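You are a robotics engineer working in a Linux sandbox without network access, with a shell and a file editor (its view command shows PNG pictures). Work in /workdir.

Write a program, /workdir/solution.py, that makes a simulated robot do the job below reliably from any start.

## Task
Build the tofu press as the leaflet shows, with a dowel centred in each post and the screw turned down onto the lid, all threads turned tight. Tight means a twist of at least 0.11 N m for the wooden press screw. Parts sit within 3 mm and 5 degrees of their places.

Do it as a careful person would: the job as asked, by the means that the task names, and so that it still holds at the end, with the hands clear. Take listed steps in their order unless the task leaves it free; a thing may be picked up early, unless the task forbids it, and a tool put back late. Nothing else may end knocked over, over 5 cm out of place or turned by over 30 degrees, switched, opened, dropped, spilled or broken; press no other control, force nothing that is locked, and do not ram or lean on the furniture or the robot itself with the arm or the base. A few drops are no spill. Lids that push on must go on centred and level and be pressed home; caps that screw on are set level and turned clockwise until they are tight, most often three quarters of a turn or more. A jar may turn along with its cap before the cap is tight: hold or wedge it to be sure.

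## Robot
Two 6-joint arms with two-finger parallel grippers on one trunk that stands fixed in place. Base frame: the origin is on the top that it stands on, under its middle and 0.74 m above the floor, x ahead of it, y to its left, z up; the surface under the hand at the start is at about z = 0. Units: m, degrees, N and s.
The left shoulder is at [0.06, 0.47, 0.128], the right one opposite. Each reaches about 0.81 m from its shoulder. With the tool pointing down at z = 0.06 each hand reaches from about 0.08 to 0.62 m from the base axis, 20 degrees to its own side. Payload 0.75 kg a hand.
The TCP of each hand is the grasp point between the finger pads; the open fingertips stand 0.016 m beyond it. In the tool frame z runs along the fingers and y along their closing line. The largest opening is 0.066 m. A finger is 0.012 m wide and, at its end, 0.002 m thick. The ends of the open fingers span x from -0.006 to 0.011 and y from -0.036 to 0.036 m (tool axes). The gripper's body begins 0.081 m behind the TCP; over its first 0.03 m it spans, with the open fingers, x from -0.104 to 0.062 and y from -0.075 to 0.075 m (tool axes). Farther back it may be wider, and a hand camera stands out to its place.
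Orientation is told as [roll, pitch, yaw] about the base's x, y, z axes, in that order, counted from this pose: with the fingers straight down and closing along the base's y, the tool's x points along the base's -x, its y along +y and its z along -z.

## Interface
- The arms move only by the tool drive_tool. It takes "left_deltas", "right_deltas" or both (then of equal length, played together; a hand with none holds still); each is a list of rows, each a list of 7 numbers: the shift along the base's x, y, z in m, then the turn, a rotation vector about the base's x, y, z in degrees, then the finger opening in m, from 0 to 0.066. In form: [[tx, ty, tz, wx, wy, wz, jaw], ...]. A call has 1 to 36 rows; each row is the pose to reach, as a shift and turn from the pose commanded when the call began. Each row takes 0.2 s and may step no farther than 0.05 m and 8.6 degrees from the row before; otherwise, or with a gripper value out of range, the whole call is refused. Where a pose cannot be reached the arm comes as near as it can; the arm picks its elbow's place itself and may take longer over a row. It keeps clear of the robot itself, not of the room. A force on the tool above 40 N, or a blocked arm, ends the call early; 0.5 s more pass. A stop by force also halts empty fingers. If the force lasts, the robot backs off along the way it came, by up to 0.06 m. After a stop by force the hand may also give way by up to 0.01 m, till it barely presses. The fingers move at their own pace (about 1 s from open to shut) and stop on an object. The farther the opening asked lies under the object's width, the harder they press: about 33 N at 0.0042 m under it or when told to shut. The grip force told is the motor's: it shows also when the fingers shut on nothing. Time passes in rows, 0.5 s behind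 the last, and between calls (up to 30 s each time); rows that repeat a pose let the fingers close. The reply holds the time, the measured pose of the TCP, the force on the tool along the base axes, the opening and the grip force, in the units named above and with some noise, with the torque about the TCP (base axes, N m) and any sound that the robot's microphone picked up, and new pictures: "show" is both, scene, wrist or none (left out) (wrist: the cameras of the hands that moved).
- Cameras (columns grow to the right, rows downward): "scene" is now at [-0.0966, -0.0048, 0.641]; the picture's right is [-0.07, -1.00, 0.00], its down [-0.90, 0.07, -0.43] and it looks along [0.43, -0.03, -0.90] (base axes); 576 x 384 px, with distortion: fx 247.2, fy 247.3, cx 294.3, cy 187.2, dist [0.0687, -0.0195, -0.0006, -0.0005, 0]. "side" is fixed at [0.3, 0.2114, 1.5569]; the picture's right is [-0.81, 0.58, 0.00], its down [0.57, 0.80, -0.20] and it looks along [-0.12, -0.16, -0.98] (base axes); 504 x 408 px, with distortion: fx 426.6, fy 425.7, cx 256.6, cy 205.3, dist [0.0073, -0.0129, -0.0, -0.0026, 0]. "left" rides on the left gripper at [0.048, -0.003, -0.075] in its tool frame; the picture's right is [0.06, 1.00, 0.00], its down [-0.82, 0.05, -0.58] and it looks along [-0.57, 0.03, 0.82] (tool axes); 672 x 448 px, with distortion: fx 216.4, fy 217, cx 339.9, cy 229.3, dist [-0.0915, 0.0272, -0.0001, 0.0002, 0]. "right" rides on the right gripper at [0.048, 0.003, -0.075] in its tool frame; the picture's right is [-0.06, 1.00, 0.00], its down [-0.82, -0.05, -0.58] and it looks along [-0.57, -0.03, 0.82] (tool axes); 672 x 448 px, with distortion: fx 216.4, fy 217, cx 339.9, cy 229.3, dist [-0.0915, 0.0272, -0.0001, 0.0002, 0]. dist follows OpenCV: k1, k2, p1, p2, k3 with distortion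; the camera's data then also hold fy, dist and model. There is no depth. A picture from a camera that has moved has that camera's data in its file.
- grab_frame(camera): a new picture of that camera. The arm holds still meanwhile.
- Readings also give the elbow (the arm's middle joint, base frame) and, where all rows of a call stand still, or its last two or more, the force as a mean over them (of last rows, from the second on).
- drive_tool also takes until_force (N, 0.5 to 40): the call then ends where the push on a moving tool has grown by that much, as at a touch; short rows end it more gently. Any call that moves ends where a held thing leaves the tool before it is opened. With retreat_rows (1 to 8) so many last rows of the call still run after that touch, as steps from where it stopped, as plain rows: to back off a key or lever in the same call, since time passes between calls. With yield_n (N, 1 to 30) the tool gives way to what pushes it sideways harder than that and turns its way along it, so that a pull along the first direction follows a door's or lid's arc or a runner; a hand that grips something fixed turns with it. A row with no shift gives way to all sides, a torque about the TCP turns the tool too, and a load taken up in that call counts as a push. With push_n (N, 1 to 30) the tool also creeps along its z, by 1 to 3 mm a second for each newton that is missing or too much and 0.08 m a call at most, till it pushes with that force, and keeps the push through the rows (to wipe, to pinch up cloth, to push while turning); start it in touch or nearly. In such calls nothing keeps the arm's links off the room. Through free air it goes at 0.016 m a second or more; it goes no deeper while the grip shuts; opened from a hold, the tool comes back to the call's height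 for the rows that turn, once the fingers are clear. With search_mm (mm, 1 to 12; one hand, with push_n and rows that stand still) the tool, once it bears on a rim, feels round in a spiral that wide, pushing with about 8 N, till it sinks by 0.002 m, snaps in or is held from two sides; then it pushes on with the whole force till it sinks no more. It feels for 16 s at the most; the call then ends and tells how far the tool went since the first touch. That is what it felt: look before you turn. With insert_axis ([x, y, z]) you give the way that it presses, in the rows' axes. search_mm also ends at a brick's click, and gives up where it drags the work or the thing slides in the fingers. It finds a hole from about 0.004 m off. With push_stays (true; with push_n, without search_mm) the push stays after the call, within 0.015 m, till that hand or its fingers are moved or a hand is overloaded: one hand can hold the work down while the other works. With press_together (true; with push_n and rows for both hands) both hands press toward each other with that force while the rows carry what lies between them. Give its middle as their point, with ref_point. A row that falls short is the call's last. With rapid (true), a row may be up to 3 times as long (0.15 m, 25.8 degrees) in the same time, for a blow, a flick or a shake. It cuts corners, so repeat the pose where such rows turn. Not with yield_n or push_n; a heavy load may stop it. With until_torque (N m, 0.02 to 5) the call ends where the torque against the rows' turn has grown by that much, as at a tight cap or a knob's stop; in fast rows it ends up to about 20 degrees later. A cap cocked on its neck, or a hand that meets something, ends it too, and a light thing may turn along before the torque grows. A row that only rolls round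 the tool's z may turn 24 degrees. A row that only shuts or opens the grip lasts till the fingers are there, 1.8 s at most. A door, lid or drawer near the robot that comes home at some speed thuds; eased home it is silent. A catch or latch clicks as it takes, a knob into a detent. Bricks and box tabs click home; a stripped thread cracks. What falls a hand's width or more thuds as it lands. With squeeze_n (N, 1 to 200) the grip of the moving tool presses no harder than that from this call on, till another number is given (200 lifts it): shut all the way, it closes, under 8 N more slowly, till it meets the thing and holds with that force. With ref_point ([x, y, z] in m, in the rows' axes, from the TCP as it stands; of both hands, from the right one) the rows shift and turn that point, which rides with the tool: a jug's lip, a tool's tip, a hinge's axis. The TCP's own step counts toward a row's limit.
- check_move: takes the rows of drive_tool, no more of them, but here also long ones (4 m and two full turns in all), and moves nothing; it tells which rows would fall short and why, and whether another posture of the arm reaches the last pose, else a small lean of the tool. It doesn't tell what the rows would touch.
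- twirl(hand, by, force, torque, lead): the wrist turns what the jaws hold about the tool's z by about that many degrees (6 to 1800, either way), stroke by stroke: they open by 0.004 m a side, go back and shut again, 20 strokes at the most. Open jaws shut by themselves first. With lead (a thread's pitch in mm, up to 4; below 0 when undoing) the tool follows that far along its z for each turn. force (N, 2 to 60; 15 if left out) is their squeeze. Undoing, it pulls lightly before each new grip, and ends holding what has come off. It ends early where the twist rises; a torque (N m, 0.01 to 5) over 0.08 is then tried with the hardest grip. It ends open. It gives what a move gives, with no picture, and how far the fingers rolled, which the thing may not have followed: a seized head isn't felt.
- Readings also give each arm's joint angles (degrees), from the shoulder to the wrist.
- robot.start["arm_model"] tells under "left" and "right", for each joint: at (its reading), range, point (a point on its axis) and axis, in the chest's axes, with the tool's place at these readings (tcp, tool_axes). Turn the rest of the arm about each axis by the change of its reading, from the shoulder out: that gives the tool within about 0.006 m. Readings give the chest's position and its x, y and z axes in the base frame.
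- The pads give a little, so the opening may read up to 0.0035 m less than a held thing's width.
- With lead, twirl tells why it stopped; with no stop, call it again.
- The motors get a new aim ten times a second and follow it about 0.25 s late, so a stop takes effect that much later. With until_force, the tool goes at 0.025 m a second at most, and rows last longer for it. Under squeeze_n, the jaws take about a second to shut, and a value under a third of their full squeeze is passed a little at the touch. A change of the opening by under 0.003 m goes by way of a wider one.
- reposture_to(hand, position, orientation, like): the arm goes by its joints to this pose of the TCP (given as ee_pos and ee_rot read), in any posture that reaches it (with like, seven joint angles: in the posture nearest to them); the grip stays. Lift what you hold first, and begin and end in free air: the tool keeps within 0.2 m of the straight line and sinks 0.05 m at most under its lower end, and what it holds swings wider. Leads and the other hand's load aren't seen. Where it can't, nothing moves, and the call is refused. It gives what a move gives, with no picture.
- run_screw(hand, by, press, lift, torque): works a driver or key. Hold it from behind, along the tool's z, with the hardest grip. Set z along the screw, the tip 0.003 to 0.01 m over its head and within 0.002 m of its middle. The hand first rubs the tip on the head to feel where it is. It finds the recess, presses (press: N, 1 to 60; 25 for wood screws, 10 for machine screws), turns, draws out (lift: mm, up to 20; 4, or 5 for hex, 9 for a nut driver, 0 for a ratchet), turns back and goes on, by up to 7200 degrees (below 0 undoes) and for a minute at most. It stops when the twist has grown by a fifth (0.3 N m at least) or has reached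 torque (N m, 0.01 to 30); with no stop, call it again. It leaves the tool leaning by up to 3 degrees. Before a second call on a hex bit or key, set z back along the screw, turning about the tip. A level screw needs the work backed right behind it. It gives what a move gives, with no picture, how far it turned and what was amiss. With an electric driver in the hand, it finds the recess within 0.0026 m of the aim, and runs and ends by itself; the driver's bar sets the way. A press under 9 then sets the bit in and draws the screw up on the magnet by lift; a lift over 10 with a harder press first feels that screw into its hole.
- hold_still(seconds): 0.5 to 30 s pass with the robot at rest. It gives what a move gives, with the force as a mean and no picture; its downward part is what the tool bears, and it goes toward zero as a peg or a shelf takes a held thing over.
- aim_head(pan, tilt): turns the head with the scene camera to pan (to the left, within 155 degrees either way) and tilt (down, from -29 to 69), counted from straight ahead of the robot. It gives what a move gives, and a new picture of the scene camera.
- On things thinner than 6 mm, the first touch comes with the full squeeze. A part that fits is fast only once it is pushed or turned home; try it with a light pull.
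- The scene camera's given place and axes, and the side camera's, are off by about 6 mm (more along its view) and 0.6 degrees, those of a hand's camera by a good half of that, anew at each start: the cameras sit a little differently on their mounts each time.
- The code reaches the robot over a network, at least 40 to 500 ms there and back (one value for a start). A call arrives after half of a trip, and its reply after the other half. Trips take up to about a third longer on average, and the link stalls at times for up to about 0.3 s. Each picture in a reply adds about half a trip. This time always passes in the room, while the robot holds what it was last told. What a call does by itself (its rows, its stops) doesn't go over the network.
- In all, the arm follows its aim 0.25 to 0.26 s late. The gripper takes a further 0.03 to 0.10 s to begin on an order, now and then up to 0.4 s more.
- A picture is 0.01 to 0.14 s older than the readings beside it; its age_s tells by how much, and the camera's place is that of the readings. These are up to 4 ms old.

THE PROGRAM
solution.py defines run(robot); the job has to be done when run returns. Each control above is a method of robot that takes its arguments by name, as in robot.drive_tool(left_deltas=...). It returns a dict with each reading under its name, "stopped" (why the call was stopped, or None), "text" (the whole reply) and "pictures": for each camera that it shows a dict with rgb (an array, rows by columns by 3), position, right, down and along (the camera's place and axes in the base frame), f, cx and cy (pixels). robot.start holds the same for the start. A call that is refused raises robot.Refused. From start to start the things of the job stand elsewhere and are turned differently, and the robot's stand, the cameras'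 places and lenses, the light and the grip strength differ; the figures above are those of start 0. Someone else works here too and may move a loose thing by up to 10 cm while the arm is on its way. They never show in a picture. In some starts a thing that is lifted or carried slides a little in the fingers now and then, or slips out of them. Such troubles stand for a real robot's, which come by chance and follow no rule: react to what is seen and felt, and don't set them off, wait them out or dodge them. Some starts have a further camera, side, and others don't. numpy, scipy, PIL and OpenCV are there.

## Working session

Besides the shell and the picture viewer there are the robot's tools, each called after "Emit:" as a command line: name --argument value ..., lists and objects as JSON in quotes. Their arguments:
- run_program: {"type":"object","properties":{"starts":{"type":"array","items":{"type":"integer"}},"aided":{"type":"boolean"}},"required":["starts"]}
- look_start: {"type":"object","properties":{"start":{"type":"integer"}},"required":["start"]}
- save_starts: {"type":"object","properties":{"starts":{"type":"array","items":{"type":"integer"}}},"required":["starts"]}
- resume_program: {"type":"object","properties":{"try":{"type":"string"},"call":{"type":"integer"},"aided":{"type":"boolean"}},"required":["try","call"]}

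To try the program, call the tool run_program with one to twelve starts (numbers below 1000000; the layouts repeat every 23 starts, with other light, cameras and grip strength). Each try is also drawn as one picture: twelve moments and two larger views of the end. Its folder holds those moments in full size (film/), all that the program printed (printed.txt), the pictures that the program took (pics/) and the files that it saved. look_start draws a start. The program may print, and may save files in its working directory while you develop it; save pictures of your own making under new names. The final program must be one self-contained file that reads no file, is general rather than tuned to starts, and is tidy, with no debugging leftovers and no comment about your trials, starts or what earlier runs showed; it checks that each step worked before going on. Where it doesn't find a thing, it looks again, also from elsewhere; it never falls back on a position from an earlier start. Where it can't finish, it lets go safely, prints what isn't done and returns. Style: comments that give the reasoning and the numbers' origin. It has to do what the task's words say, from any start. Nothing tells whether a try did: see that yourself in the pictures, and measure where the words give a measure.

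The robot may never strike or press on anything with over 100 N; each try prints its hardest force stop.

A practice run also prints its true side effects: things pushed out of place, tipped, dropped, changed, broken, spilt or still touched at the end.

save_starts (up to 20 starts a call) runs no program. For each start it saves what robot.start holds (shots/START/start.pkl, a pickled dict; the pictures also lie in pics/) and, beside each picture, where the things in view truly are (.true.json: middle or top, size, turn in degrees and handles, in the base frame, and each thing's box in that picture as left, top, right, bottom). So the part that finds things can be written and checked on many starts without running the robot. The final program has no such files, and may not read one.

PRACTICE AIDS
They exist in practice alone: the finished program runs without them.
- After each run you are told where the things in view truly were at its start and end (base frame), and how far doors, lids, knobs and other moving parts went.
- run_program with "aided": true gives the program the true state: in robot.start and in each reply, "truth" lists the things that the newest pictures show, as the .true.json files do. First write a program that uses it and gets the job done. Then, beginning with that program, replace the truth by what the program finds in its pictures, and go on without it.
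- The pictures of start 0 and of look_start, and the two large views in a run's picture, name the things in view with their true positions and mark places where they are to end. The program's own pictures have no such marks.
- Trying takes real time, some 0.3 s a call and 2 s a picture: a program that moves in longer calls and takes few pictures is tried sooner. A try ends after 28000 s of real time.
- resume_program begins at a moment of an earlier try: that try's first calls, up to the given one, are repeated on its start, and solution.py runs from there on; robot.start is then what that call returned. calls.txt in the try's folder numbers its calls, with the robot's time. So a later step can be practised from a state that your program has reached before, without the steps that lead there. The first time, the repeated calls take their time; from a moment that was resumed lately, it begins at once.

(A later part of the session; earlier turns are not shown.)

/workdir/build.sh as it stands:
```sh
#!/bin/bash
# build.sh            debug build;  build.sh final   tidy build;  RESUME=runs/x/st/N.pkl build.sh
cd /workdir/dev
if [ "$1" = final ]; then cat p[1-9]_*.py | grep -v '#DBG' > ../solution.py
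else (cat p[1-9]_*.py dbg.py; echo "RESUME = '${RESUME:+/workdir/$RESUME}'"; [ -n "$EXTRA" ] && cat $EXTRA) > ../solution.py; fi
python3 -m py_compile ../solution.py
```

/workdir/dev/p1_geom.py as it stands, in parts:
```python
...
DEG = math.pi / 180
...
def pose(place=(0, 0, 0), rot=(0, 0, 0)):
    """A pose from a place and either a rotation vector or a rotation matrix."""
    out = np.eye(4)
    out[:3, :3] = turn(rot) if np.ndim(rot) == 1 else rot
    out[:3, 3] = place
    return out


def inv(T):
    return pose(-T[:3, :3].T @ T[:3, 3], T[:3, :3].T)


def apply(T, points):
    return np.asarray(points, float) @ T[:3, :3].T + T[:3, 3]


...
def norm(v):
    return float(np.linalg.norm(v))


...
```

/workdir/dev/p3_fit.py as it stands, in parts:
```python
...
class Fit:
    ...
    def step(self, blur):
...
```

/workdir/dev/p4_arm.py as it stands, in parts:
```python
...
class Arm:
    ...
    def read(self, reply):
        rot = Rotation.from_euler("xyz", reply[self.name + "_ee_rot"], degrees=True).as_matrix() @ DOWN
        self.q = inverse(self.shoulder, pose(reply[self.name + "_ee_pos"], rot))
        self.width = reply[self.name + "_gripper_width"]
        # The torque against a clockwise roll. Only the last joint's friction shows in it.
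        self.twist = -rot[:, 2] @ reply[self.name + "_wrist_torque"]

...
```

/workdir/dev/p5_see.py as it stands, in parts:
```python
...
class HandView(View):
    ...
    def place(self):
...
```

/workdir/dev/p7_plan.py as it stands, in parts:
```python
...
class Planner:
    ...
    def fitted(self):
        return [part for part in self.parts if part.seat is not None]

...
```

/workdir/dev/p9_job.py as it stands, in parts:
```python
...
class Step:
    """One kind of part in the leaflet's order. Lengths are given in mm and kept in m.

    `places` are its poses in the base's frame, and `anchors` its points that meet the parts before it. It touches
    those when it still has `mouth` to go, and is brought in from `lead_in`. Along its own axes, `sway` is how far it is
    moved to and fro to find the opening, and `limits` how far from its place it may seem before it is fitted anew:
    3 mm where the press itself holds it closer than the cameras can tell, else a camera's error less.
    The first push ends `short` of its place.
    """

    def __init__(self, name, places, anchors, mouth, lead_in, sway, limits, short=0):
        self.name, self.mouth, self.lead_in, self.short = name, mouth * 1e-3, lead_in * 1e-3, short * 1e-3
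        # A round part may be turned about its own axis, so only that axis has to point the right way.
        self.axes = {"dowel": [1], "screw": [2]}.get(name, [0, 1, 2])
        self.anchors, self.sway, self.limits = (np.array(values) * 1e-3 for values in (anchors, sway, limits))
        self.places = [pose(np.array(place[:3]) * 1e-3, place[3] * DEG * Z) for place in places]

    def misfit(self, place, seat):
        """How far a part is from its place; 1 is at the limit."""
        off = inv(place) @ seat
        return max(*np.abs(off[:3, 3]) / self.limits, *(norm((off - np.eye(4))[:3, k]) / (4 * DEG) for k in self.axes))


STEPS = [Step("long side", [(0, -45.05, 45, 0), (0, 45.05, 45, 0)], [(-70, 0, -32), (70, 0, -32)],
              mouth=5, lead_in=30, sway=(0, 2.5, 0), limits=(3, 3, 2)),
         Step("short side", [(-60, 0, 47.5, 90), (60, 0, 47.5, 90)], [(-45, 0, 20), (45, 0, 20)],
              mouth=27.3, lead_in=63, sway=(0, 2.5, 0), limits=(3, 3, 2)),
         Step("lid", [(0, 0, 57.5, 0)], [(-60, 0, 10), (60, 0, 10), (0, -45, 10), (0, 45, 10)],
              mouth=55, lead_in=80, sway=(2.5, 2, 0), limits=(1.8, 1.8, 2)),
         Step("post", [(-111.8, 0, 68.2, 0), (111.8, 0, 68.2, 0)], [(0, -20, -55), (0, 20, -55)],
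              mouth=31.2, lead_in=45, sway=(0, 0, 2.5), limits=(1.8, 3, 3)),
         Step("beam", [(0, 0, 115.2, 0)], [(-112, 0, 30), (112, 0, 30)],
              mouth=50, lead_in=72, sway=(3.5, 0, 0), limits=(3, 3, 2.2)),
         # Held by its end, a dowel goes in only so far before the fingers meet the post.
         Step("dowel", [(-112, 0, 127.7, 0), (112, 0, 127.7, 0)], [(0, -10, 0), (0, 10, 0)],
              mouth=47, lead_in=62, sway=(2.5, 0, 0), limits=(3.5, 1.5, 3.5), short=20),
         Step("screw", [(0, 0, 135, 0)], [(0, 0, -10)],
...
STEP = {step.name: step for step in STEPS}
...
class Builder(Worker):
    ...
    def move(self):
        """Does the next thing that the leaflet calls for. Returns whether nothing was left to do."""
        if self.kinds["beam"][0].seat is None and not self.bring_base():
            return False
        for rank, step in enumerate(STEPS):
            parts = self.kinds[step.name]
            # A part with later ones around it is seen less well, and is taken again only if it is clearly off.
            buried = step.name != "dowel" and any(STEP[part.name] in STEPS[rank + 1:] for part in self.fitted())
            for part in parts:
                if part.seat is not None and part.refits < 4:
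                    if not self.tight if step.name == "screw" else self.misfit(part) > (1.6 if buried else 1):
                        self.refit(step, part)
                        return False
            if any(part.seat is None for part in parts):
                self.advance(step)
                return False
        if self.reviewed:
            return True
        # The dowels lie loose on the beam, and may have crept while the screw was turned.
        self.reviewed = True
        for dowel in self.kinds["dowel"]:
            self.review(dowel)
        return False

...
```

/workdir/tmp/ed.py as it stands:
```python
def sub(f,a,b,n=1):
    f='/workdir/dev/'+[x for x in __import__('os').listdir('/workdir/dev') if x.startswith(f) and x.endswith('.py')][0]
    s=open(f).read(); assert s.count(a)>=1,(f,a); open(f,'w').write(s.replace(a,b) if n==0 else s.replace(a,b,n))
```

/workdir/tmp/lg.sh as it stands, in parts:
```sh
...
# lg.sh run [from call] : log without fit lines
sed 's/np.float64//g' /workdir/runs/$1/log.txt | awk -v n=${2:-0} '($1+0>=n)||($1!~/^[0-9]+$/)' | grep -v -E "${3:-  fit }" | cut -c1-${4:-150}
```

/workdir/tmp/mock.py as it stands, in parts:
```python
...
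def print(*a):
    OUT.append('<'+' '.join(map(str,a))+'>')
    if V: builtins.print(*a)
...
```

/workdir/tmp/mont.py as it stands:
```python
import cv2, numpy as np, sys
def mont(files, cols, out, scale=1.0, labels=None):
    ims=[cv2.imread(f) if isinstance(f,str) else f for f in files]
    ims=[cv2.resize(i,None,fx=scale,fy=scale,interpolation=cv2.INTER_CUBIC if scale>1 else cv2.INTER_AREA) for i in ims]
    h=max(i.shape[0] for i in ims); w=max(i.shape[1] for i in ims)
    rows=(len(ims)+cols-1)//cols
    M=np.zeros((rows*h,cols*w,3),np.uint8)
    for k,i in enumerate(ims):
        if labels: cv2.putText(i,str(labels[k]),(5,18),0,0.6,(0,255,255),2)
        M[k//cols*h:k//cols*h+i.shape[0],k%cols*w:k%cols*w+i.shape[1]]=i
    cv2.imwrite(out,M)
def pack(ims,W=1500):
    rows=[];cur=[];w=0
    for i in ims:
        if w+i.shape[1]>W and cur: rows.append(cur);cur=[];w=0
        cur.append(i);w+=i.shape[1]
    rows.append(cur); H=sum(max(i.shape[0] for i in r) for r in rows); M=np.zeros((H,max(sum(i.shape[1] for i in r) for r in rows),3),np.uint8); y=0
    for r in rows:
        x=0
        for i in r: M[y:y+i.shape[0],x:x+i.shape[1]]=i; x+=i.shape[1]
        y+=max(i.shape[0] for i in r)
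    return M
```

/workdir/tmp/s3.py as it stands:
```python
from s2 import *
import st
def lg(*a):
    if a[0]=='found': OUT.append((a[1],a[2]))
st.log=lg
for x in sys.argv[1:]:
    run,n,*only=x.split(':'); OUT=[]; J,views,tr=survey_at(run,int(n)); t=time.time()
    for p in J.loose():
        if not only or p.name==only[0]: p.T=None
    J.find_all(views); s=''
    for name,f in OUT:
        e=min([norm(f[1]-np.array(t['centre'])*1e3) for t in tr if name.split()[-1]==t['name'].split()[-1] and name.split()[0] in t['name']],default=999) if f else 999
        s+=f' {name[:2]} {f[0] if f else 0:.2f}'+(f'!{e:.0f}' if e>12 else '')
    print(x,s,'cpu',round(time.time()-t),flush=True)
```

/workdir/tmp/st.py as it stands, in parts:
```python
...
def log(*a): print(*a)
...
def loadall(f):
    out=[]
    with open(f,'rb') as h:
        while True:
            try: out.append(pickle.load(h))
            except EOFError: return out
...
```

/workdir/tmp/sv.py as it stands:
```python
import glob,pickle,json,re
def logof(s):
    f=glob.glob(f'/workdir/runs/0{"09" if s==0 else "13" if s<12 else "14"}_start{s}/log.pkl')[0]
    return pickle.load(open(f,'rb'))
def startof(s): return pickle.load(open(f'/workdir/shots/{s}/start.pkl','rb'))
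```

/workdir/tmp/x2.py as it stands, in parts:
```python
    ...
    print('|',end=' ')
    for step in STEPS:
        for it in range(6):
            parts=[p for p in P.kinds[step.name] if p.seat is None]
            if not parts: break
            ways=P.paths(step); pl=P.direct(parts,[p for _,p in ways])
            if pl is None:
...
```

```bash
cd /workdir/runs; grep -E '^(46|151|411|455|499|543|591|723) .*(post|trouble)' 029_start55/log.txt | sed 's/np.float64//; s/array//g' | cut -c1-170; grep trouble 029_start55/printed.txt | cut -c1-150; sed -n '/^3[6-9][0-9] /p' 029_start55/log.txt | grep -v ' fit' | tail -12 | cut -c1-170
```

```text
46 86s found post ((0.88), ([  77.14, -157.49,   81.9 ]), ([0.  , 0.01, 1.  ]))
46 86s found post ((0.42), ([275.74, 128.4 ,  30.53]), ([-0.24, -0.95, -0.22]))
151 295s again post 0.88 [0.1 0.2 -0.1 | -0.0 -0.1 -0.2]
151 295s found post ((0.3), ([253.92,  74.94,  68.12]), ([-0.74, -0.67, -0.09]))
411 766s PRINT trouble: a post isn't found
411 766s MARK trouble
455 848s again post 0.78 [-0.0 0.8 -0.3 | 0.9 0.1 -0.0]
455 848s found post ((0.52), ([260.51,  62.94,  33.45]), ([ 0.17, -0.98,  0.05]))
455 848s PRINT trouble: a post isn't found
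455 848s MARK trouble
499 960s again post 0.77 [-0.1 0.7 -0.3 | 0.8 0.0 0.1]
499 960s found post ((0.65), ([262.86,  53.38,  27.02]), ([0.74, 0.67, 0.02]))
499 960s PRINT trouble: the post can't be taken where it lies
499 960s MARK trouble
543 1072s again post 0.79 [-0.0 0.7 -0.3 | 0.7 -0.0 0.2]
543 1072s again post 0.59 [-1.0 0.3 0.6 | -0.5 -0.2 -0.9]
543 1072s found post ((0.89), ([ 623.68, -189.28,   15.96]), ([-1.  ,  0.04,  0.03]))
591 1193s again post 0.77 [0.0 0.9 -0.3 | 0.9 0.0 -0.3]
591 1193s again post 0.75 [-0.1 0.1 0.2 | 0.1 0.3 0.0]
591 1193s ASIDE post right [ 623.53 -189.13   16.12] [-1.    0.05  0.03] [ 108.57 -202.43   13.  ] [-1.  0.  0.]
723 1460s again post 0.76 [-0.2 0.2 -0.6 | -0.1 0.1 -1.5]
723 1460s again post 0.86 [0.4 -0.5 -0.1 | -0.4 0.1 -1.0]
103 trouble: the left hand stopped: stopped in row 19 (left hand): the held thing left the tool; the commanded pose is now the measured one
411 trouble: a post isn't found
455 trouble: a post isn't found
499 trouble: the post can't be taken where it lies
545 trouble: the screw isn't where it was
676 trouble: the beam isn't in the hand
374 710s    home [0.4 0.5 1.1 | 0.2 -0.5 -0.0]
377 712s   off [-0.5 -3.1 -4.1 | -0.5 -0.3 -0.5] 31.8 err [-0.2 -0.6  0.1] 0.0253
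377 712s    sway 1
381 719s   off [-1.1 -2.3 -1.8 | 0.2 -1.0 -0.1] 31.5 err [-0.  -0.7  0.4] 0.0253
381 719s    sway 1.6
385 726s   off [-0.3 -2.7 0.9 | 0.4 -0.1 0.4] 28.7 err [ 0.9  0.  -0.9] 0.0253
388 729s   off [-0.4 -0.1 1.5 | 0.2 -0.4 -0.1] 38.0 err [ 0.1  0.1 -0.3] 0.0253
389 731s    home [-0.1 1.2 1.7 | 0.3 -0.2 0.0]
390 732s    home [-0.1 -0.2 0.2 | -0.1 -0.3 0.0]
393 733s   off [-0.4 -0.9 -1.8 | 0.1 -0.3 -0.3] 31.6 err [-0.3  0.6 -0.6] 0.0253
393 733s    sway 1
397 740s   off [-0.8 -0.6 0.7 | -0.2 -0.6 0.7] 27.5 err [ 0.1 -0.3 -0.1] 0.0253
```

```bash
cd /workdir/tmp; python3 - <<'E'
from ed import sub
sub('p6_','if found[-1].quality > 0.62:','if found[-1].quality > 0.68:')
E
cd ..; ./build.sh; cd tmp; sed -i "s/s+=f' {name\[:2\]} {f\[0\] if f else 0:.2f}'+(f'!{e:.0f}' if e>12 else '')/s+=f' {name[:2]} {f[0] if f else 0:.2f}'+(f'!{e:.0f}' if e>12 else '')+(str(np.round(f[1]))+str(np.round(f[2],2)) if only and f else '')/" s3.py
(timeout 560 python3 s3.py 029_start55:455:post 029_start55:591:post 029_start55:723:post > s_a.txt 2>&1 &) ; timeout 560 python3 s3.py  029_start55:499:post 029_start55:543:post 029_start55:46:post > s_b.txt 2>&1; sleep 60; cat s_a.txt s_b.txt | tail -30 | cut -c1-250
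```

```text
029_start55:455:post  po 0.62[ 623. -190.   16.][-1.   -0.02 -0.02] cpu 136
029_start55:591:post  po 0.64[ 623. -189.   20.][-0.99 -0.1  -0.08] cpu 107
029_start55:723:post  cpu 4
029_start55:499:post  po 0.62[ 623. -189.   21.][-0.99 -0.11 -0.08] cpu 130
029_start55:543:post  po 0.86[ 624. -189.   16.][ 1.   -0.05  0.04] cpu 17
029_start55:46:post  po 0.88[  77. -158.   82.][0. 0. 1.] po 0.84[ 624. -190.   16.][-1.    0.03  0.03] cpu 45
```

```bash
cd /workdir/tmp; cat > z2.py <<'E'
exec(open('/workdir/tmp/st.py').read())
for run in sys.argv[2:]:
    R=loadall(f'/workdir/runs/{run}/replies.pkl'); L=open(f'/workdir/runs/{run}/log.txt').read().splitlines()
    marks={int(l.split()[0]):l.split()[3][:2] for l in L if ' PLAN ' in l or ' REFIT ' in l}; marks[R[-1][0]]='end'
    B=P=None; s=''; on=False
    for n,name,kw,o in R:
        tr=o.get('truth') or []
        b=[t for t in tr if 'base' in t['name']]; p=[t for t in tr if sys.argv[1] in t['name']]
        if b and p:
            B=pose(b[0]['centre'],b[0]['yaw']*DEG*Z)
            if B[0,0]<0: B=B@pose(rot=Z*math.pi)
            P=apply(inv(B),p[0]['centre'])*1e3; yaw=(p[0]['yaw']-b[0]['yaw']+90)%180-90
        if n in marks and P is not None and norm(P[:2])<10: s+=f' {marks[n]}:({P[0]:.1f},{P[1]:.1f},{yaw:.0f})'
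    print(run[2:3]+run[-3:],s)
E
timeout 300 python3 z2.py lid $(ls ../runs | grep -E '^02[89]') 2>&1 | tail -20 | cut -c1-300; grep -h 'SEAT lid' ../runs/02[89]*/log.txt | cut -c1-150
```

```text
8t27  po:(0.0,-0.0,0) po:(0.0,0.0,0) po:(-0.1,1.0,0) be:(-0.1,1.0,0) do:(-0.1,1.0,0) do:(-0.1,1.0,0) do:(-0.1,1.0,0) do:(-0.1,1.0,0) sc:(-0.1,1.0,0) end:(-0.1,1.0,0)
8t28  po:(1.0,0.0,0) po:(1.0,0.0,0) po:(0.1,-1.0,0) be:(0.1,-1.0,0) do:(0.1,-1.0,0) do:(0.0,0.0,0) do:(0.0,0.0,0) do:(0.0,0.0,0) do:(0.0,0.0,0) sc:(0.0,0.0,0) do:(0.0,0.0,0) end:(0.0,0.0,0)
8t29  po:(0.0,-1.0,0) po:(0.0,-1.0,-1) be:(0.0,-1.0,-1) do:(0.0,-1.0,-1) do:(0.0,-1.0,0) do:(0.0,-1.0,0) do:(0.0,-1.0,0) sc:(0.1,-1.0,-1) do:(0.1,-1.0,-1) do:(0.1,-1.0,-1) sc:(0.1,-1.0,-1) end:(0.1,-1.0,-1)
8t32  po:(0.0,-1.0,-1) po:(0.0,-1.0,0) be:(0.1,-1.0,0) do:(0.1,-1.0,0) do:(0.1,-1.0,0) do:(0.1,-1.0,0) do:(0.1,-1.0,0) sc:(0.1,-1.0,0) do:(0.1,-1.0,0) end:(0.1,-1.0,0)
8t38  po:(0.0,0.0,0) po:(0.0,0.0,0) be:(0.0,0.0,0) do:(0.0,0.0,0) do:(0.0,0.0,0) do:(0.0,0.0,0) do:(0.0,0.0,0) sc:(0.0,0.0,0) end:(0.0,0.0,0)
8t42  po:(0.0,0.0,0) po:(0.0,0.0,0) be:(0.0,0.0,0) do:(0.0,0.0,0) do:(0.0,0.0,0) do:(0.0,0.0,0) do:(0.0,0.0,0) sc:(0.0,0.0,0) do:(0.0,0.0,0) end:(0.0,0.0,0)
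8t45  po:(0.1,1.0,0) po:(0.0,1.0,0) be:(0.0,1.0,0) do:(0.0,1.0,0) do:(0.0,1.0,0) do:(0.0,1.0,0) do:(0.0,1.0,0) sc:(0.0,1.0,0) do:(0.0,1.0,0) do:(0.0,1.0,0) end:(0.0,1.0,0)
8t56  po:(1.0,0.0,0) po:(-0.0,1.0,0) be:(-0.0,1.0,0) do:(-0.0,1.0,0) do:(-0.0,1.0,0) do:(-0.0,1.0,0) do:(-0.0,1.0,0) sc:(-0.0,1.0,0) do:(0.0,-0.0,0) end:(0.0,-0.0,0)
9t27  po:(1.0,-1.0,0) po:(1.0,0.0,0) be:(1.0,0.0,0) do:(1.0,0.0,0) do:(1.0,0.0,0) do:(1.0,0.0,0) do:(1.0,0.0,0) do:(1.0,0.0,0) sc:(1.0,0.0,0) end:(1.0,0.0,0)
9t47  po:(-0.1,-1.0,-1) po:(0.0,0.0,0) be:(0.0,0.0,0) do:(0.0,0.0,0) do:(0.0,0.0,0) do:(0.0,0.0,0) do:(0.0,0.0,0) sc:(0.0,0.0,0) sc:(0.0,0.0,0) sc:(0.0,0.0,0) end:(0.0,0.0,0)
9t48  po:(0.0,0.0,1) po:(-0.1,1.0,0) be:(0.0,0.0,0) do:(0.0,0.0,0) do:(0.0,0.0,0) do:(0.0,0.0,0) do:(0.0,0.0,0) sc:(0.0,0.0,0) do:(-0.1,1.0,0) end:(-0.1,1.0,0)
9t50  po:(0.0,1.0,0) po:(-0.1,1.0,0) po:(-0.1,1.0,0) po:(-0.1,1.0,0) be:(-0.1,1.0,0) do:(-0.1,1.0,0) do:(-0.1,1.0,0) do:(-0.1,1.0,0) do:(-0.1,1.0,0) sc:(-0.1,1.0,0) do:(-0.1,1.0,0) end:(-0.1,1.0,0)
9t51  po:(0.0,-1.0,0) po:(0.0,-1.0,0) be:(0.0,-1.0,0) do:(0.0,-1.0,0) do:(0.1,-1.0,0) do:(0.1,-1.0,0) do:(0.1,-1.0,0) do:(0.1,-1.0,0) do:(0.1,-1.0,0) sc:(0.1,-1.0,0) sc:(0.1,-1.0,0) do:(0.1,-1.0,0) end:(0.1,-1.0,0)
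9t52  po:(0.0,-1.0,0) po:(0.0,-1.0,0) po:(1.1,-0.9,0) be:(1.1,-0.9,0) do:(1.1,-0.9,0) do:(1.1,-0.9,0) do:(1.4,-1.7,0) do:(1.4,-1.7,0) do:(1.4,-1.7,0) sc:(1.4,-1.7,0) do:(1.4,-1.7,0) do:(1.4,-1.7,0) do:(1.1,-0.8,1) do:(1.1,-0.8,1) end:(2.3,-1.7,1)
9t55  po:(-1.1,0.9,0) po:(-1.1,0.9,0) be:(-1.1,1.9,0) be:(-1.1,1.9,0) do:(-1.1,1.9,0) do:(-1.1,1.9,0) do:(-1.1,1.9,0) do:(-1.1,1.9,0) do:(-1.1,1.9,0) sc:(-1.1,0.9,0) end:(-1.1,0.9,0)
9t68  po:(-0.1,-1.0,0) po:(-0.1,-1.0,0) be:(-0.1,-1.0,0) do:(-0.1,-1.0,0) do:(-0.1,-1.0,0) do:(-0.1,-1.0,0) do:(-0.1,-1.0,0) do:(-0.1,-1.0,0) do:(-0.1,-1.0,0) sc:(-0.1,-1.0,0) end:(-0.1,-1.0,0)
258 501s SEAT lid 0.8 [-0.0 0.2 -0.7 | 0.3 0.0 -0.4] err [-0.   0.2 -1.2]
410 793s SEAT lid 0.81 [-0.7 0.7 -0.5 | -0.5 -0.2 -0.2] err [-0.3 -0.7 -1. ]
314 613s SEAT lid 0.87 [-0.1 -1.0 -0.7 | 0.4 0.1 -0.7] err [-0.2 -0.  -1.2]
312 564s SEAT lid 0.8 [-0.1 0.9 -0.8 | -0.2 0.3 -0.3] err [ 0.1  0.1 -1.3]
272 532s SEAT lid 0.87 [0.0 0.1 -0.6 | -0.4 -0.2 -0.2] err [ 0.   0.1 -1.1]
265 483s SEAT lid 0.83 [0.0 0.8 -0.7 | -0.3 0.2 -0.1] err [-0.  -0.8 -1.2]
319 653s SEAT lid 0.78 [-0.0 -1.1 0.0 | 0.4 -0.0 -0.3] err [-0.   0.1 -0.5]
256 462s SEAT lid 0.82 [-0.1 -0.1 -0.9 | 0.6 -0.1 0.2] err [-1.1 -0.1 -1.4]
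345 682s SEAT lid 0.89 [0.4 -0.3 -0.7 | 0.5 -0.2 0.3] err [-0.6  0.7 -1.2]
322 697s SEAT lid 0.82 [0.1 0.6 -0.6 | -0.7 -0.0 -0.4] err [ 0.  -0.4 -1.1]
545 1208s SEAT lid 0.84 [-0.2 -0.7 -0.6 | -0.4 -0.1 0.2] err [ 0.2  0.7 -1.1]
315 767s SEAT lid 0.81 [0.0 1.1 -0.6 | 0.5 0.1 0.1] err [ 0.   0.1 -1.1]
408 860s SEAT lid 0.76 [0.2 1.3 -0.7 | -0.7 -0.1 -0.0] err [-0.3 -0.3 -1.2]
446 876s SEAT lid 0.84 [0.4 -0.8 -0.8 | 0.4 -0.1 -0.0] err [ 0.4  0.2 -1.3]
350 657s SEAT lid 0.87 [0.6 -0.7 -0.5 | -0.7 -0.1 -0.3] err [ 0.5 -0.2 -1. ]
519 1047s SEAT lid 0.82 [-0.3 -1.0 -0.8 | -0.0 -0.4 -0.3] err [-0.2  0.  -1.3]
```

```bash
cd /workdir/tmp; cat > e1.py <<'E'
from ed import sub
sub('p9_','''    The first push ends `short` of its place.
    """

    def __init__(self, name, places, anchors, mouth, lead_in, sway, limits, short=0):
        self.name, self.mouth, self.lead_in, self.short = name, mouth * 1e-3, lead_in * 1e-3, short * 1e-3
''','''    The first push ends `short` of its place. Its `cover` is the later part that hides it or holds it down.
    """

    def __init__(self, name, places, anchors, mouth, lead_in, sway, limits, cover=None, short=0):
        self.name, self.cover = name, cover
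        self.mouth, self.lead_in, self.short = mouth * 1e-3, lead_in * 1e-3, short * 1e-3
''')
sub('p9_','''        return max(*np.abs(off[:3, 3]) / self.limits, *(norm((off - np.eye(4))[:3, k]) / (4 * DEG) for k in self.axes))
''','''        shift, tilt = off[:3, 3] / self.limits, max(norm((off - np.eye(4))[:3, k]) for k in self.axes)
        return max(norm(shift[:2]), abs(shift[2]), tilt / (4 * DEG))
''')
sub('p9_','''mouth=5, lead_in=30, sway=(0, 2.5, 0), limits=(3, 3, 2)),''','''mouth=5, lead_in=30, sway=(0, 2.5, 0), limits=(3, 3, 2), cover="short side"),''')
sub('p9_','''lead_in=63, sway=(0, 2.5, 0), limits=(3, 3, 2)),''','''lead_in=63, sway=(0, 2.5, 0), limits=(3, 3, 2), cover="lid"),''')
sub('p9_','''limits=(1.8, 1.8, 2)),''','''limits=(2, 2, 2), cover="beam"),''')
sub('p9_','''limits=(1.8, 3, 3)),''','''limits=(1.8, 3.5, 3), cover="beam"),''')
sub('p9_','''limits=(3, 3, 2.2)),''','''limits=(3, 3, 2.2), cover="dowel"),''')
sub('p9_','''limits=(3.5, 1.5, 3.5)''','''limits=(5, 1.5, 3.5)''')
sub('p9_','''        for rank, step in enumerate(STEPS):
            parts = self.kinds[step.name]
            # A part with later ones around it is seen less well, and is taken again only if it is clearly off.
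            buried = step.name != "dowel" and any(STEP[part.name] in STEPS[rank + 1:] for part in self.fitted())
''','''        for step in STEPS:
            parts = self.kinds[step.name]
            # A covered part is seen less well, and is taken again only if it is clearly off.
            buried = any(part.name == step.cover for part in self.fitted())
''')
E
python3 e1.py; cd ..; cat dev/p7_plan.py
```

```text
# ---------------------------------------------------------------- planning

# Balls that cover the gripper in the tool's frame (x, y, z, radius in mm): the rail, the bracket opposite the camera,
# the camera and the motors. They follow the spans that are given for it and its looks in the pictures.
HAND = np.array([(0, 52, -94, 24), (0, -52, -94, 24), (0, 22, -94, 28), (0, -22, -94, 28), (-48, 0, -106, 24),
                 (-82, 0, -104, 25), (48, 0, -78, 15), (38, 0, -102, 24), (0, 0, -135, 38), (0, 0, -180, 38)]) * 1e-3
FINGER_BALLS = np.array([(3.5, 1.5, 11.5, 4.5), (3, 3.5, 3, 6.5), (2, 6, -9, 10), (0, 11, -27, 15), (-3, 13, -52, 21),
                         (5, 28, -52, 16)]) * 1e-3
TIPS = np.array([0.0035, 0, 0.015])
BACK_OFF = 0.06
# The robot refuses to take a hand into an upright cylinder around the arm's own foot, and for that it counts a finger
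# as these balls. The cylinder's middle from the shoulder, its radius and its top were sounded with check_move, as were the balls.
SLIM_BALLS = np.array([(2, -1, 8, 4), (1, 1, -27, 13), (-3, 1, -59, 26)]) * 1e-3
FOOT_AHEAD, FOOT = 0.007, np.array([0.115, 0.092])


def hand_balls(opening, finger=FINGER_BALLS):
    return np.vstack([(finger + [0, opening / 2, 0, 0]) * [1, k, 1, 1] for k in (-1, 1)] + [HAND])


def moved(points, poses):
    """The points once for each pose."""
    return points @ np.swapaxes(poses[:, :3, :3], 1, 2) + poses[:, None, :3, 3]


def off_foot(arm, q, opening):
    """How far the hand is from that cylinder. The robot goes by its readings, not by where the hand truly is."""
    own = hand_balls(opening, SLIM_BALLS)
    x, y, z = np.moveaxis(moved(own[:, :3], forward(arm.shoulder * Z - FOOT_AHEAD * X, q)[0]), -1, 0)
    return (outside(np.stack([np.hypot(x, y), z], -1) - FOOT) - own[:, 3]).min(1) - arm.shyness


def balls(arm, q, opening):
    """The middles, for each posture, and the radii of balls that cover the hand and the arm."""
    joints, own = arm.true_joints(q), hand_balls(opening)
    T, elbow, wrist = forward(arm.shoulder, joints)
    # The upper arm runs straight up to a corner, and from there 60 mm forward to the elbow.
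    upper = 0.3 * (spin(Z, joints[:, 0]) @ spin(Y, joints[:, 1]))[..., 2]
    links = [wrist + f * (elbow - wrist) for f in np.linspace(0, 1, 7)] + [arm.shoulder + f * upper for f in (1, 0.8, 0.6)]
    return np.concatenate([moved(own[:, :3], T), np.stack(links, 1)], 1), np.r_[own[:, 3], [0.036] * 6, 0.048, 0.04, 0.04, 0.04]


def distance(points, radii, bodies, most=0.04):
    """For each row of balls, the least distance to the bodies, up to `most`."""
    least = np.full(points.shape[:-1], most)
    for body in bodies:
        local, shape = apply(inv(body.T), points), body.shape
        reach = np.broadcast_to(radii + shape.ROUND, least.shape)
        near = (np.maximum(local - shape.high, shape.low - local).max(-1) < most + reach)
        if near.any():
            least[near] = np.minimum(least[near], depth_in(shape, local[near]).min(-1) - reach[near])
    return least.min(-1)


def carried(shape, poses):
    return moved(shape.skin, poses)


class Grasp:
    """A way to hold a part: the tool's pose in the part's frame. Only a firm grasp will do for fitting the part.

    The open fingers have `room` on each side; they come from, and leave to, `back` behind the grasp.
    """

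    def __init__(self, tips, closing, way, width, cost, firm, room, back=BACK_OFF):
        rot = np.c_[np.cross(closing, way), closing, way]
        self.T, self.width, self.cost, self.firm = pose(tips - rot @ TIPS, rot), width, cost, firm
        self.opening, self.back = min(width + 2 * room, OPEN), back


def grasps(shape, closing, width, spots, tilts, firm=True, cost=0.0, room=9):
    """Grasps from above with the fingertips at the spots (mm), leaning by the tilts about the closing line."""
    found = []
    for (rank, spot), tilt, sign in itertools.product(enumerate(spots), tilts, (1, -1)):
        grasp = Grasp(np.array(spot) * 1e-3, sign * closing, turn(closing * tilt * DEG) @ -Z, width * 1e-3,
                      cost + 0.15 * rank + firm * abs(tilt) / 100, firm, room * 1e-3)
        if distance(apply(grasp.T, HAND[:, :3]), HAND[:, 3], [Body(np.eye(4), shape)]) > 0.005:
            found.append(grasp)
    return found


class Part(Body):
    """A part of the press. In the base's frame, `place` is where it belongs and `seat` where it sits once it is
    fitted; `grip` is its pose in the tool's frame while it is held."""

    def __init__(self, name, shape, ways):
        super().__init__(None, shape)
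        self.name, self.grasps, self.place, self.seat, self.grip = name, ways, np.eye(4), None, None
        self.has_sat, self.refits = False, 0

    def stance(self):
        """The turn from upright that lays the part on the face that is now nearest to the table."""
        up = np.eye(3)[np.abs(self.T[2, :3]).argmax()]
        up = up * np.sign(self.T[2, :3] @ up)
        return turn(unit(np.cross(up, Z)) * math.pi / 2) if abs(up[2]) < 1 else turn(X * math.pi * (up[2] < 0))

    def level(self):
        """A dowel's roll about its axis can't be seen, so its z is counted as up."""
        if self.name == "dowel" and self.T is not None:
            axis = self.T[:3, 1]
            across = unit(np.cross(axis, Z))
            self.T = pose(self.T[:3, 3], np.c_[across, axis, np.cross(across, axis)])


def make_parts():
    """The base and the other parts, each kind under its name."""
    leans, around = (0, -15, 15, -30, 30, -45, 45), range(-135, 136, 15)
    base, long, short, lid = base_shape(), long_shape(), short_shape(), lid_shape()
    post, beam, dowel, screw = post_shape(), beam_shape(), dowel_shape(), screw_shape()
    # The base is dragged by the strip between a groove and its side.
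    strip = [(x, y, 16) for x in (0, -30, 30, -60, 60) for y in (-67.9, 67.9)]
    # Once the groove is taken, the side in it serves instead, held low so that it doesn't tip.
    rims = [(x, y, z) for z in (24, 36) for x in (0, -25, 25) for y in (-45, 45)]
    # Flat faces touch the pads only at the tips, so those go low on a side, near the edge that has to find its groove.
    low = [(0, 0, -3), (20, 0, -3), (-20, 0, -3)]
    # A side that lies flat is taken by the tab beyond a notch, and stood up by leaning the hand the other way.
    long_tabs, short_tabs = [(-72.85, 0, 17), (72.85, 0, 17)], [(-57.85, 0, -11), (57.85, 0, -11)]
    # A side that stands close to an arm's foot can be taken only by an upper corner.
    corners = [(x, 0, 12) for x in (-45, 45, -58, 58)]
    # The screw is turned by the wrist's last joint, so the two share their axis. Over the press the arm then has little reach left.
    coaxial = [Grasp(turn(a * Z) @ [-TIPS[0], 0, 0.02], turn(a * Z) @ Y, -Z, 0.0435, 0, True, 0.009, back=0.032)
               for a in np.arange(12) * 30 * DEG]
    # A dowel's cradles stand 18 to 27 mm from its middle, so it is taken between them; its ends serve once it is in a post.
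    # A post would swivel about the closing line when its foot is pushed in, unless that line runs along the push.
    kinds = {"long side": (long, 2, grasps(long, Y, 10, low, leans[:5]) + grasps(long, X, 14.3, long_tabs, around, False, room=2.2)),
             "short side": (short, 2, grasps(short, Y, 10, low, leans[:5]) + grasps(short, Y, 10, corners, leans, False, room=6)
                            + grasps(short, X, 14.3, short_tabs, around, False, room=2.2)),
             "lid": (lid, 1, grasps(lid, X, 39.4, [(0, 0, 15)], leans) + grasps(lid, Y, 34.6, [(0, 0, 15)], leans)
                     + grasps(lid, X, 39.4, [(0, 0, 22)], around, False) + grasps(lid, Y, 34.6, [(0, 0, 22)], around, False)),
             "post": (post, 2, grasps(post, X, 26, [(0, 0, 42), (0, 0, 15)], leans + (-60, 60))
                      + grasps(post, X, 26, [(0, 0, 15), (0, 0, -25)], around, False)
                      + grasps(post, Y, 40, [(0, 0, 15), (0, 0, -10), (0, 0, -38), (0, 0, -75)], around, False)
                      + grasps(post, Y, 40, [(0, 0, -75)], around, False, cost=1, room=4)),
             "beam": (beam, 1, grasps(beam, Y, 44, [(0, 0, -9)], leans) + grasps(beam, Y, 44, [(0, 0, -5)], leans, cost=0.5, room=4)),
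             "dowel": (dowel, 2, grasps(dowel, X, 10, [(0, -4, -6), (0, -4, -4)], leans[:3], room=6)
                       + grasps(dowel, X, 10, [(0, 0, -6), (0, 0, -4)], leans[1:5], cost=0.3, room=6)
                       + grasps(dowel, X, 10, [(0, y, -5) for y in (-30, 30, -8, 8)], leans, cost=2, room=6)),
             "screw": (screw, 1, coaxial + sum((grasps(screw, turn(a * Z) @ Y, 43.5, [(0, 0, 26)], around, False)
                                                for a in np.arange(4) * math.pi / 4), []))}
    parts = {name: [Part(name, shape, ways) for _ in range(count)] for name, (shape, count, ways) in kinds.items()}
    return Part("base", base, grasps(base, Y, 34.3, strip, leans[:5], room=3.5) + grasps(base, Y, 10, rims, leans[:5])), parts


class Planner:
    """Knows where everything is, and finds ways for the arms between it all."""

    def __init__(self, robot):
        self.arms = [Arm(robot, "left"), Arm(robot, "right")]
        self.base, self.kinds = make_parts()
        self.parts = sum(self.kinds.values(), [])
        self.fixtures, self.boards, self.leaflet = [Body(np.eye(4), room_shape())], [], None
        self.kept_free = []
        self.chance = np.random.default_rng(0)

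    def solids(self, *without):
        return [body for body in self.fixtures + [self.base] + self.parts
                if body.T is not None and body not in without and not any(arm.held is body for arm in self.arms)]

    def loose(self):
        return [part for part in self.parts if part.seat is None]

    def fitted(self):
        return [part for part in self.parts if part.seat is not None]

    def put_base(self, T):
        """Takes the base to be flat on the table at this pose, with all that sits in it."""
        self.base.T = pose([*T[:2, 3], 0.02], yaw_of(T) * Z)
        for part in self.fitted():
            part.T = self.base.T @ part.seat

    def clearance(self, arm, q, opening, without=(), load=False):
        """For each posture, how far the arm, and its load if asked, is from the table, the things and the other arm."""
        middles, radii = balls(arm, q, opening)
        solids, other = self.solids(*without), self.arms[arm is self.arms[0]]
        # The table counts for less, since its height is known better than anything else.
        least = np.minimum.reduce([distance(middles, radii, solids), (middles[..., 2] - radii).min(1) + 0.003, off_foot(arm, q, opening)])
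        theirs, their_radii = balls(other, other.q[None], other.jaw)
        points = [(middles, radii)]
        if load:
            skin = carried(arm.held.shape, arm.tool_at(q) @ arm.held.grip)
            least = np.minimum.reduce([least, distance(skin, 0.0, solids), skin[..., 2].min(1)])
            points.append((skin[:, ::5], 0.01))
        for spots, sizes in points:
            apart = np.linalg.norm(spots[:, :, None] - theirs[0], axis=-1) - their_radii
            least = np.minimum(least, (apart.min(2) - sizes).min(1) - 0.01)
        return least

    def route(self, arm, goal, margin=0.02):
        """Postures to swing through to the goal, straight if possible, else by way of one or two higher ones."""
        def room(*corners):
            legs = [np.linspace(a, b, 2 + int(np.abs(b - a).max() / (2.5 * DEG))) for a, b in zip(corners, corners[1:])]
            q = np.vstack(legs)
            # Close to either end, the way needn't be wider than that end is.
            places = arm.tool_at(q)[:, :3, 3]
            wanted = np.minimum.reduce([np.full(len(q), margin)] + [
                at - 0.002 + 0.2 * np.linalg.norm(places - place, axis=1) for at, place in zip(ends, ends_at)])
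            return all((self.clearance(arm, q[k::4], arm.jaw, load=load) >= wanted[k::4]).all() for k in range(min(4, len(q))))

        load = arm.held is not None
        ends = self.clearance(arm, np.array([arm.q, goal]), arm.jaw, load=load)
        ends_at = arm.tool_at(np.array([arm.q, goal]))[:, :3, 3]
        if room(arm.q, goal):
            return [goal]
        ways = []
        for k in range(600):
            fractions = np.sort(self.chance.uniform(-0.1, 1.1, 1 + k % 2).clip(0, 1))
            corners = arm.q + fractions[:, None] * (goal - arm.q) + self.chance.normal(size=(len(fractions), 6)) * k / 22 * DEG
            # Leaning the upper arm back and opening the elbow raises the hand.
            corners += self.chance.uniform(0.1, 1) * np.array([0, -20, -12, 0, 25, 0]) * DEG * (0.5 + k / 300)
            # An end that lies down between things is left or reached from above, or from behind the hand.
            above = [arm.joints_for(shifted(T, self.chance.uniform(0.02, 0.16) * unit(Z - T[:3, 2] * self.chance.uniform())))
                     for T in arm.tool_at(np.array([arm.q, goal]))]
            first, middle, last = (k % 3 and self.chance.random() < 0.7 for _ in range(3))
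            corners = np.clip(above[:1] * first + list(corners) * (middle or not (first or last)) + above[1:] * last, LOWEST, HIGHEST)
            ways.append((np.abs(np.diff(np.vstack([arm.q, corners, goal]), axis=0))[:, :5].sum(), list(corners) + [goal]))
        for _, corners in sorted(ways, key=lambda way: way[0]):
            if room(arm.q, *corners):
                return corners
        raise Trouble(f"the {arm.name} arm has no free way")

    def rate(self, arm, ways, poses, *without):
        """How well each grasp suits a part that passes through the poses, the hand coming or going at the last one.

        The rating is from 0 to 2, for room in the joints and around the hand, or -inf where it can't be done.
        """
        tools = np.array([[T @ way.T for T in poses] + [poses[-1] @ way.T @ pose(-f * way.back * Z) for f in (0.5, 1)]
                          for way in ways])
        q = arm.joints_for(tools)
        slack = np.where(np.abs(q - q[:, :1]).max((1, 2)) < 70 * DEG, leeway(q).min(1), -1)
        rating = np.full(len(ways), -np.inf)
        for opening in {way.opening for way in ways}:
            index = np.flatnonzero((slack > 1 * DEG) & [way.opening == opening for way in ways])
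            if len(index):
                room = self.clearance(arm, q[index].reshape(-1, 6), opening, without).reshape(len(index), -1).min(1)
                merit = np.sqrt(np.minimum(slack[index] / (20 * DEG), 1)) + np.sqrt(np.clip(room / 0.015, 0, 1))
                rating[index] = np.where(room > 0.001, merit, -np.inf)
        return rating

    def lifts(self, part, T):
        """The ways in which a part comes free from where it lies: straight up, or else aslant from under something."""
        solids, skin = self.solids(part, *self.boards), carried(part.shape, T[None])
        at_rest, free = distance(skin, 0.0, solids)[0], []
        for lift in [0.04 * Z] + [0.05 * turn(a * Z) @ unit([1, 0, rise]) for rise in (2, 0.7) for a in np.arange(8) * math.pi / 4]:
            room = distance(skin + np.linspace(0.1, 1, 6)[:, None, None] * lift, 0.0, solids)
            if room.min() > min(at_rest, 0.003) - 0.002 and room[-1] > 0.007:
                free.append(lift)
                if lift[2] == norm(lift):
                    break
        return free or [0.04 * Z]

    def rate_resting(self, arm, ways, part, T, lift=0.04 * Z):
        return self.rate(arm, ways, [shifted(T, lift), T], part)

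    def rate_taking(self, arm, ways, part, T):
        return np.max([self.rate_resting(arm, ways, part, T, lift) for lift in self.lifts(part, T)], 0) - [way.cost for way in ways]

    def can_take(self, part):
        return any(self.rate_taking(arm, part.grasps, part, part.T).max() > -np.inf for arm in self.arms)

    def blocker(self, part):
        """The loose neighbour that keeps both hands from a part, if there is one."""
        for other in () if self.can_take(part) else self.loose():
            if other is not part and other.T is not None and norm((other.T - part.T)[:3, 3]) < 0.3 and self.can_take(other):
                T, other.T = other.T, None
                freed, other.T = self.can_take(part), T
                if freed:
                    return other
        return None

    def direct(self, parts, paths):
        """The best (rating, part, arm, grasp, path) that takes one of the parts to the end of one of the paths."""
        best = (-np.inf,)
        for part, arm, flip in itertools.product(parts, self.arms, (0, math.pi)):
            # Either end of a dowel may go in first.
            if flip and part.name != "dowel":
                continue
            ways, T = [way for way in part.grasps if way.firm], part.T @ pose(rot=flip * Z)
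            here = self.rate_taking(arm, ways, part, T)
            for path in paths if here.max() > -np.inf else ():
                rating = here + 1.5 * self.rate(arm, ways, path, part)
                best = max(best, (rating.max(), part, arm, ways[rating.argmax()], path, T), key=lambda plan: plan[0])
        if best[0] == -np.inf:
            return None
        best[1].T = best[-1]
        return best[:-1]

    def free_spots(self, part, stance):
        """Poses in which the part would rest clear of everything, on the table or wholly on a board, in random order."""
        solids, foot = self.solids(part, *self.boards), -apply(pose(rot=stance), part.shape.points)[:, 2].min()
        for margin in np.linspace(0.04, 0.015, 40):
            draws = self.chance.uniform((0.05, -0.56, -math.pi), (0.6, 0.56, math.pi), (200, 3))
            poses = np.array([pose([x, y, foot], turn(yaw * Z) @ stance) for x, y, yaw in draws])
            skins = carried(part.shape, poses)
            good = (skins[..., 0].min(1) > -0.03) & (np.abs(skins[..., 1]).max(1) < 0.58)
            for bodies, least in ((self.kept_free, 0.012), (solids, margin)):
                good[good] = distance(skins[good], 0.0, bodies, 0.05) > least
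            for T, skin in zip(poses[good], skins[good, None]):
                if distance(skin, 0.0, self.boards)[0] > 0.01:
                    yield T
                for board in self.boards:
                    if (np.abs(apply(inv(board.T), skin[0])[:, :2]) < (0.143, 0.123)).all():
                        if distance(skin + 0.021 * Z, 0.0, [board])[0] > 0.01:
                            yield shifted(T, 0.01 * Z)

    def stopover(self, part, paths):
        """The best (rating, part, arm, grasp, path) that sets the part down where it can be taken on from.

        No hand can turn a part over in one go so near the table, so one that is upside down is first laid on its side.
        Where nothing else is found, it is set down as it lies, somewhere with more room around it.
        """
        here = {arm: self.rate_taking(arm, part.grasps, part, part.T) for arm in self.arms}
        firm = [way for way in part.grasps if way.firm]
        there = {arm: np.max([self.rate(arm, firm, path, part) for path in paths], 0) - [way.cost for way in firm]
                 for arm in self.arms}
        sides = [turn(tip) for tip in part.shape.stances if abs(norm(tip) - math.pi / 2) < 0.3]
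        for stance in [np.eye(3), part.stance()] if part.T[2, 2] > -0.7 else sides + [part.stance()]:
            plans = []
            for T in itertools.islice(self.free_spots(part, stance), 250):
                for arm in self.arms:
                    index = np.flatnonzero(here[arm] > -np.inf)
                    if not len(index):
                        continue
                    rating = here[arm][index] + self.rate_resting(arm, [part.grasps[k] for k in index], part, T)
                    if rating.max() == -np.inf:
                        continue
                    if stance[2, 2] > 0.9:
                        then = max((there[other] + self.rate_resting(other, firm, part, T)).max() for other in self.arms)
                    else:
                        then = np.isfinite(self.rate_resting(arm, part.grasps, part, T)).sum() / 10
                    rating += then - 2 * norm(T[:3, 3] - part.T[:3, 3])
                    if then > -np.inf:
                        plans.append((rating.max(), part, arm, part.grasps[index[rating.argmax()]], [shifted(T, 0.04 * Z), T]))
                if len(plans) >= 25:
                    break
            if plans:
                return max(plans, key=lambda plan: plan[0])
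        return None

    def choose_site(self):
        """Where to build. Only near (0.25, 0) do both arms reach all of the press, the right one with its fingers
        upright as the screw needs; lengthwise along x, the posts' ways in lie between the boards."""
        lanes = block_shape(((-130, 130), (-85, 85), (5, 30)), ((-168, 168), (-24, 24), (5, 160)))
        sites = sorted(itertools.product(np.arange(0.23, 0.3, 0.005), np.arange(-0.06, 0.08, 0.005), np.arange(-20, 21, 4) * DEG),
                       key=lambda site: norm(np.subtract(site, (0.25, -0.005, 0)) * (1, 1, 0.08)))
        for x, y, yaw in sites:
            if distance(carried(lanes, pose([x, y, 0], yaw * Z)[None]), 0.0, self.fixtures)[0] > 0.008:
                return pose([x, y, 0.02], yaw * Z)
        raise Trouble("there is no room to build in")

    def base_ways(self, site):
        """Poses along which the base could slide to the site past the fixed things, shortest way first."""
        start = np.r_[self.base.T[:2, 3], yaw_of(self.base.T)]
        turn_by = (yaw_of(site) - start[2] + math.pi / 2) % math.pi - math.pi / 2
        ways = []
        for by, k in itertools.product((turn_by, turn_by - math.copysign(math.pi, turn_by)), range(40)):
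            end = np.r_[site[:2, 3], start[2] + by]
            via = start + (end - start) * self.chance.uniform(0, 1, 3) + self.chance.normal(size=3) * (0.02, 0.02, 0)
            corners = [start, via if k else (start + end) / 2, end]
            lengths = [norm((b - a) * (1, 1, 0.15)) for a, b in zip(corners, corners[1:])]
            steps = np.vstack([np.linspace(a, b, 2 + int(n / 0.01))[1:] for a, b, n in zip(corners, corners[1:], lengths)])
            ways.append((sum(lengths), np.array([pose([x, y, 0.02], yaw * Z) for x, y, yaw in np.vstack([start, steps])])))
        for _, poses in sorted(ways, key=lambda way: way[0]):
            if not self.in_the_way(poses, self.fixtures, 0.008):
                yield poses

    def in_the_way(self, poses, bodies, margin):
        """The bodies that the sliding base would come near, or nearer than it is."""
        skin = carried(self.base.shape, poses)
        skin = skin[:, (np.abs(self.base.shape.skin[:, :2]) > (0.12, 0.075)).any(1)]
        rooms = [(body, distance(skin, 0.0, [body])) for body in bodies]
        return [body for body, room in rooms if room.min() < min(margin, room[0] - 0.001)]

    def drag_plan(self, poses):
        """The (arm, grasp, poses) that take the base farthest along a way in one hold."""
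        best, press = (0,), [self.base] + self.fitted()
        taken = [np.sign(part.seat[1, 3]) for part in self.kinds["long side"] if part.seat is not None]
        for arm, way in itertools.product(self.arms, self.base.grasps):
            start = self.rate_resting(arm, [way], self.base, poses[0], 0 * Z)[0]
            if start == -np.inf or (way.width < 0.02) != (np.sign(way.T[1, 3]) in taken):
                continue
            q = arm.joints_for(poses @ way.T)
            good = (leeway(q) > 3 * DEG) & (self.clearance(arm, q, way.opening, press) > 0.008)
            good[1:] &= np.abs(np.diff(q, axis=0)).max(1) < 20 * DEG
            count = int(np.argmin(np.r_[good, False]))
            if count > 1:
                end = self.rate(arm, [way], [poses[count - 1]], *press)[0]
                best = max(best, (10 * count / len(poses) + start + end - way.cost, arm, way, poses[:count]), key=lambda plan: plan[0])
        return best[1:] or None
```

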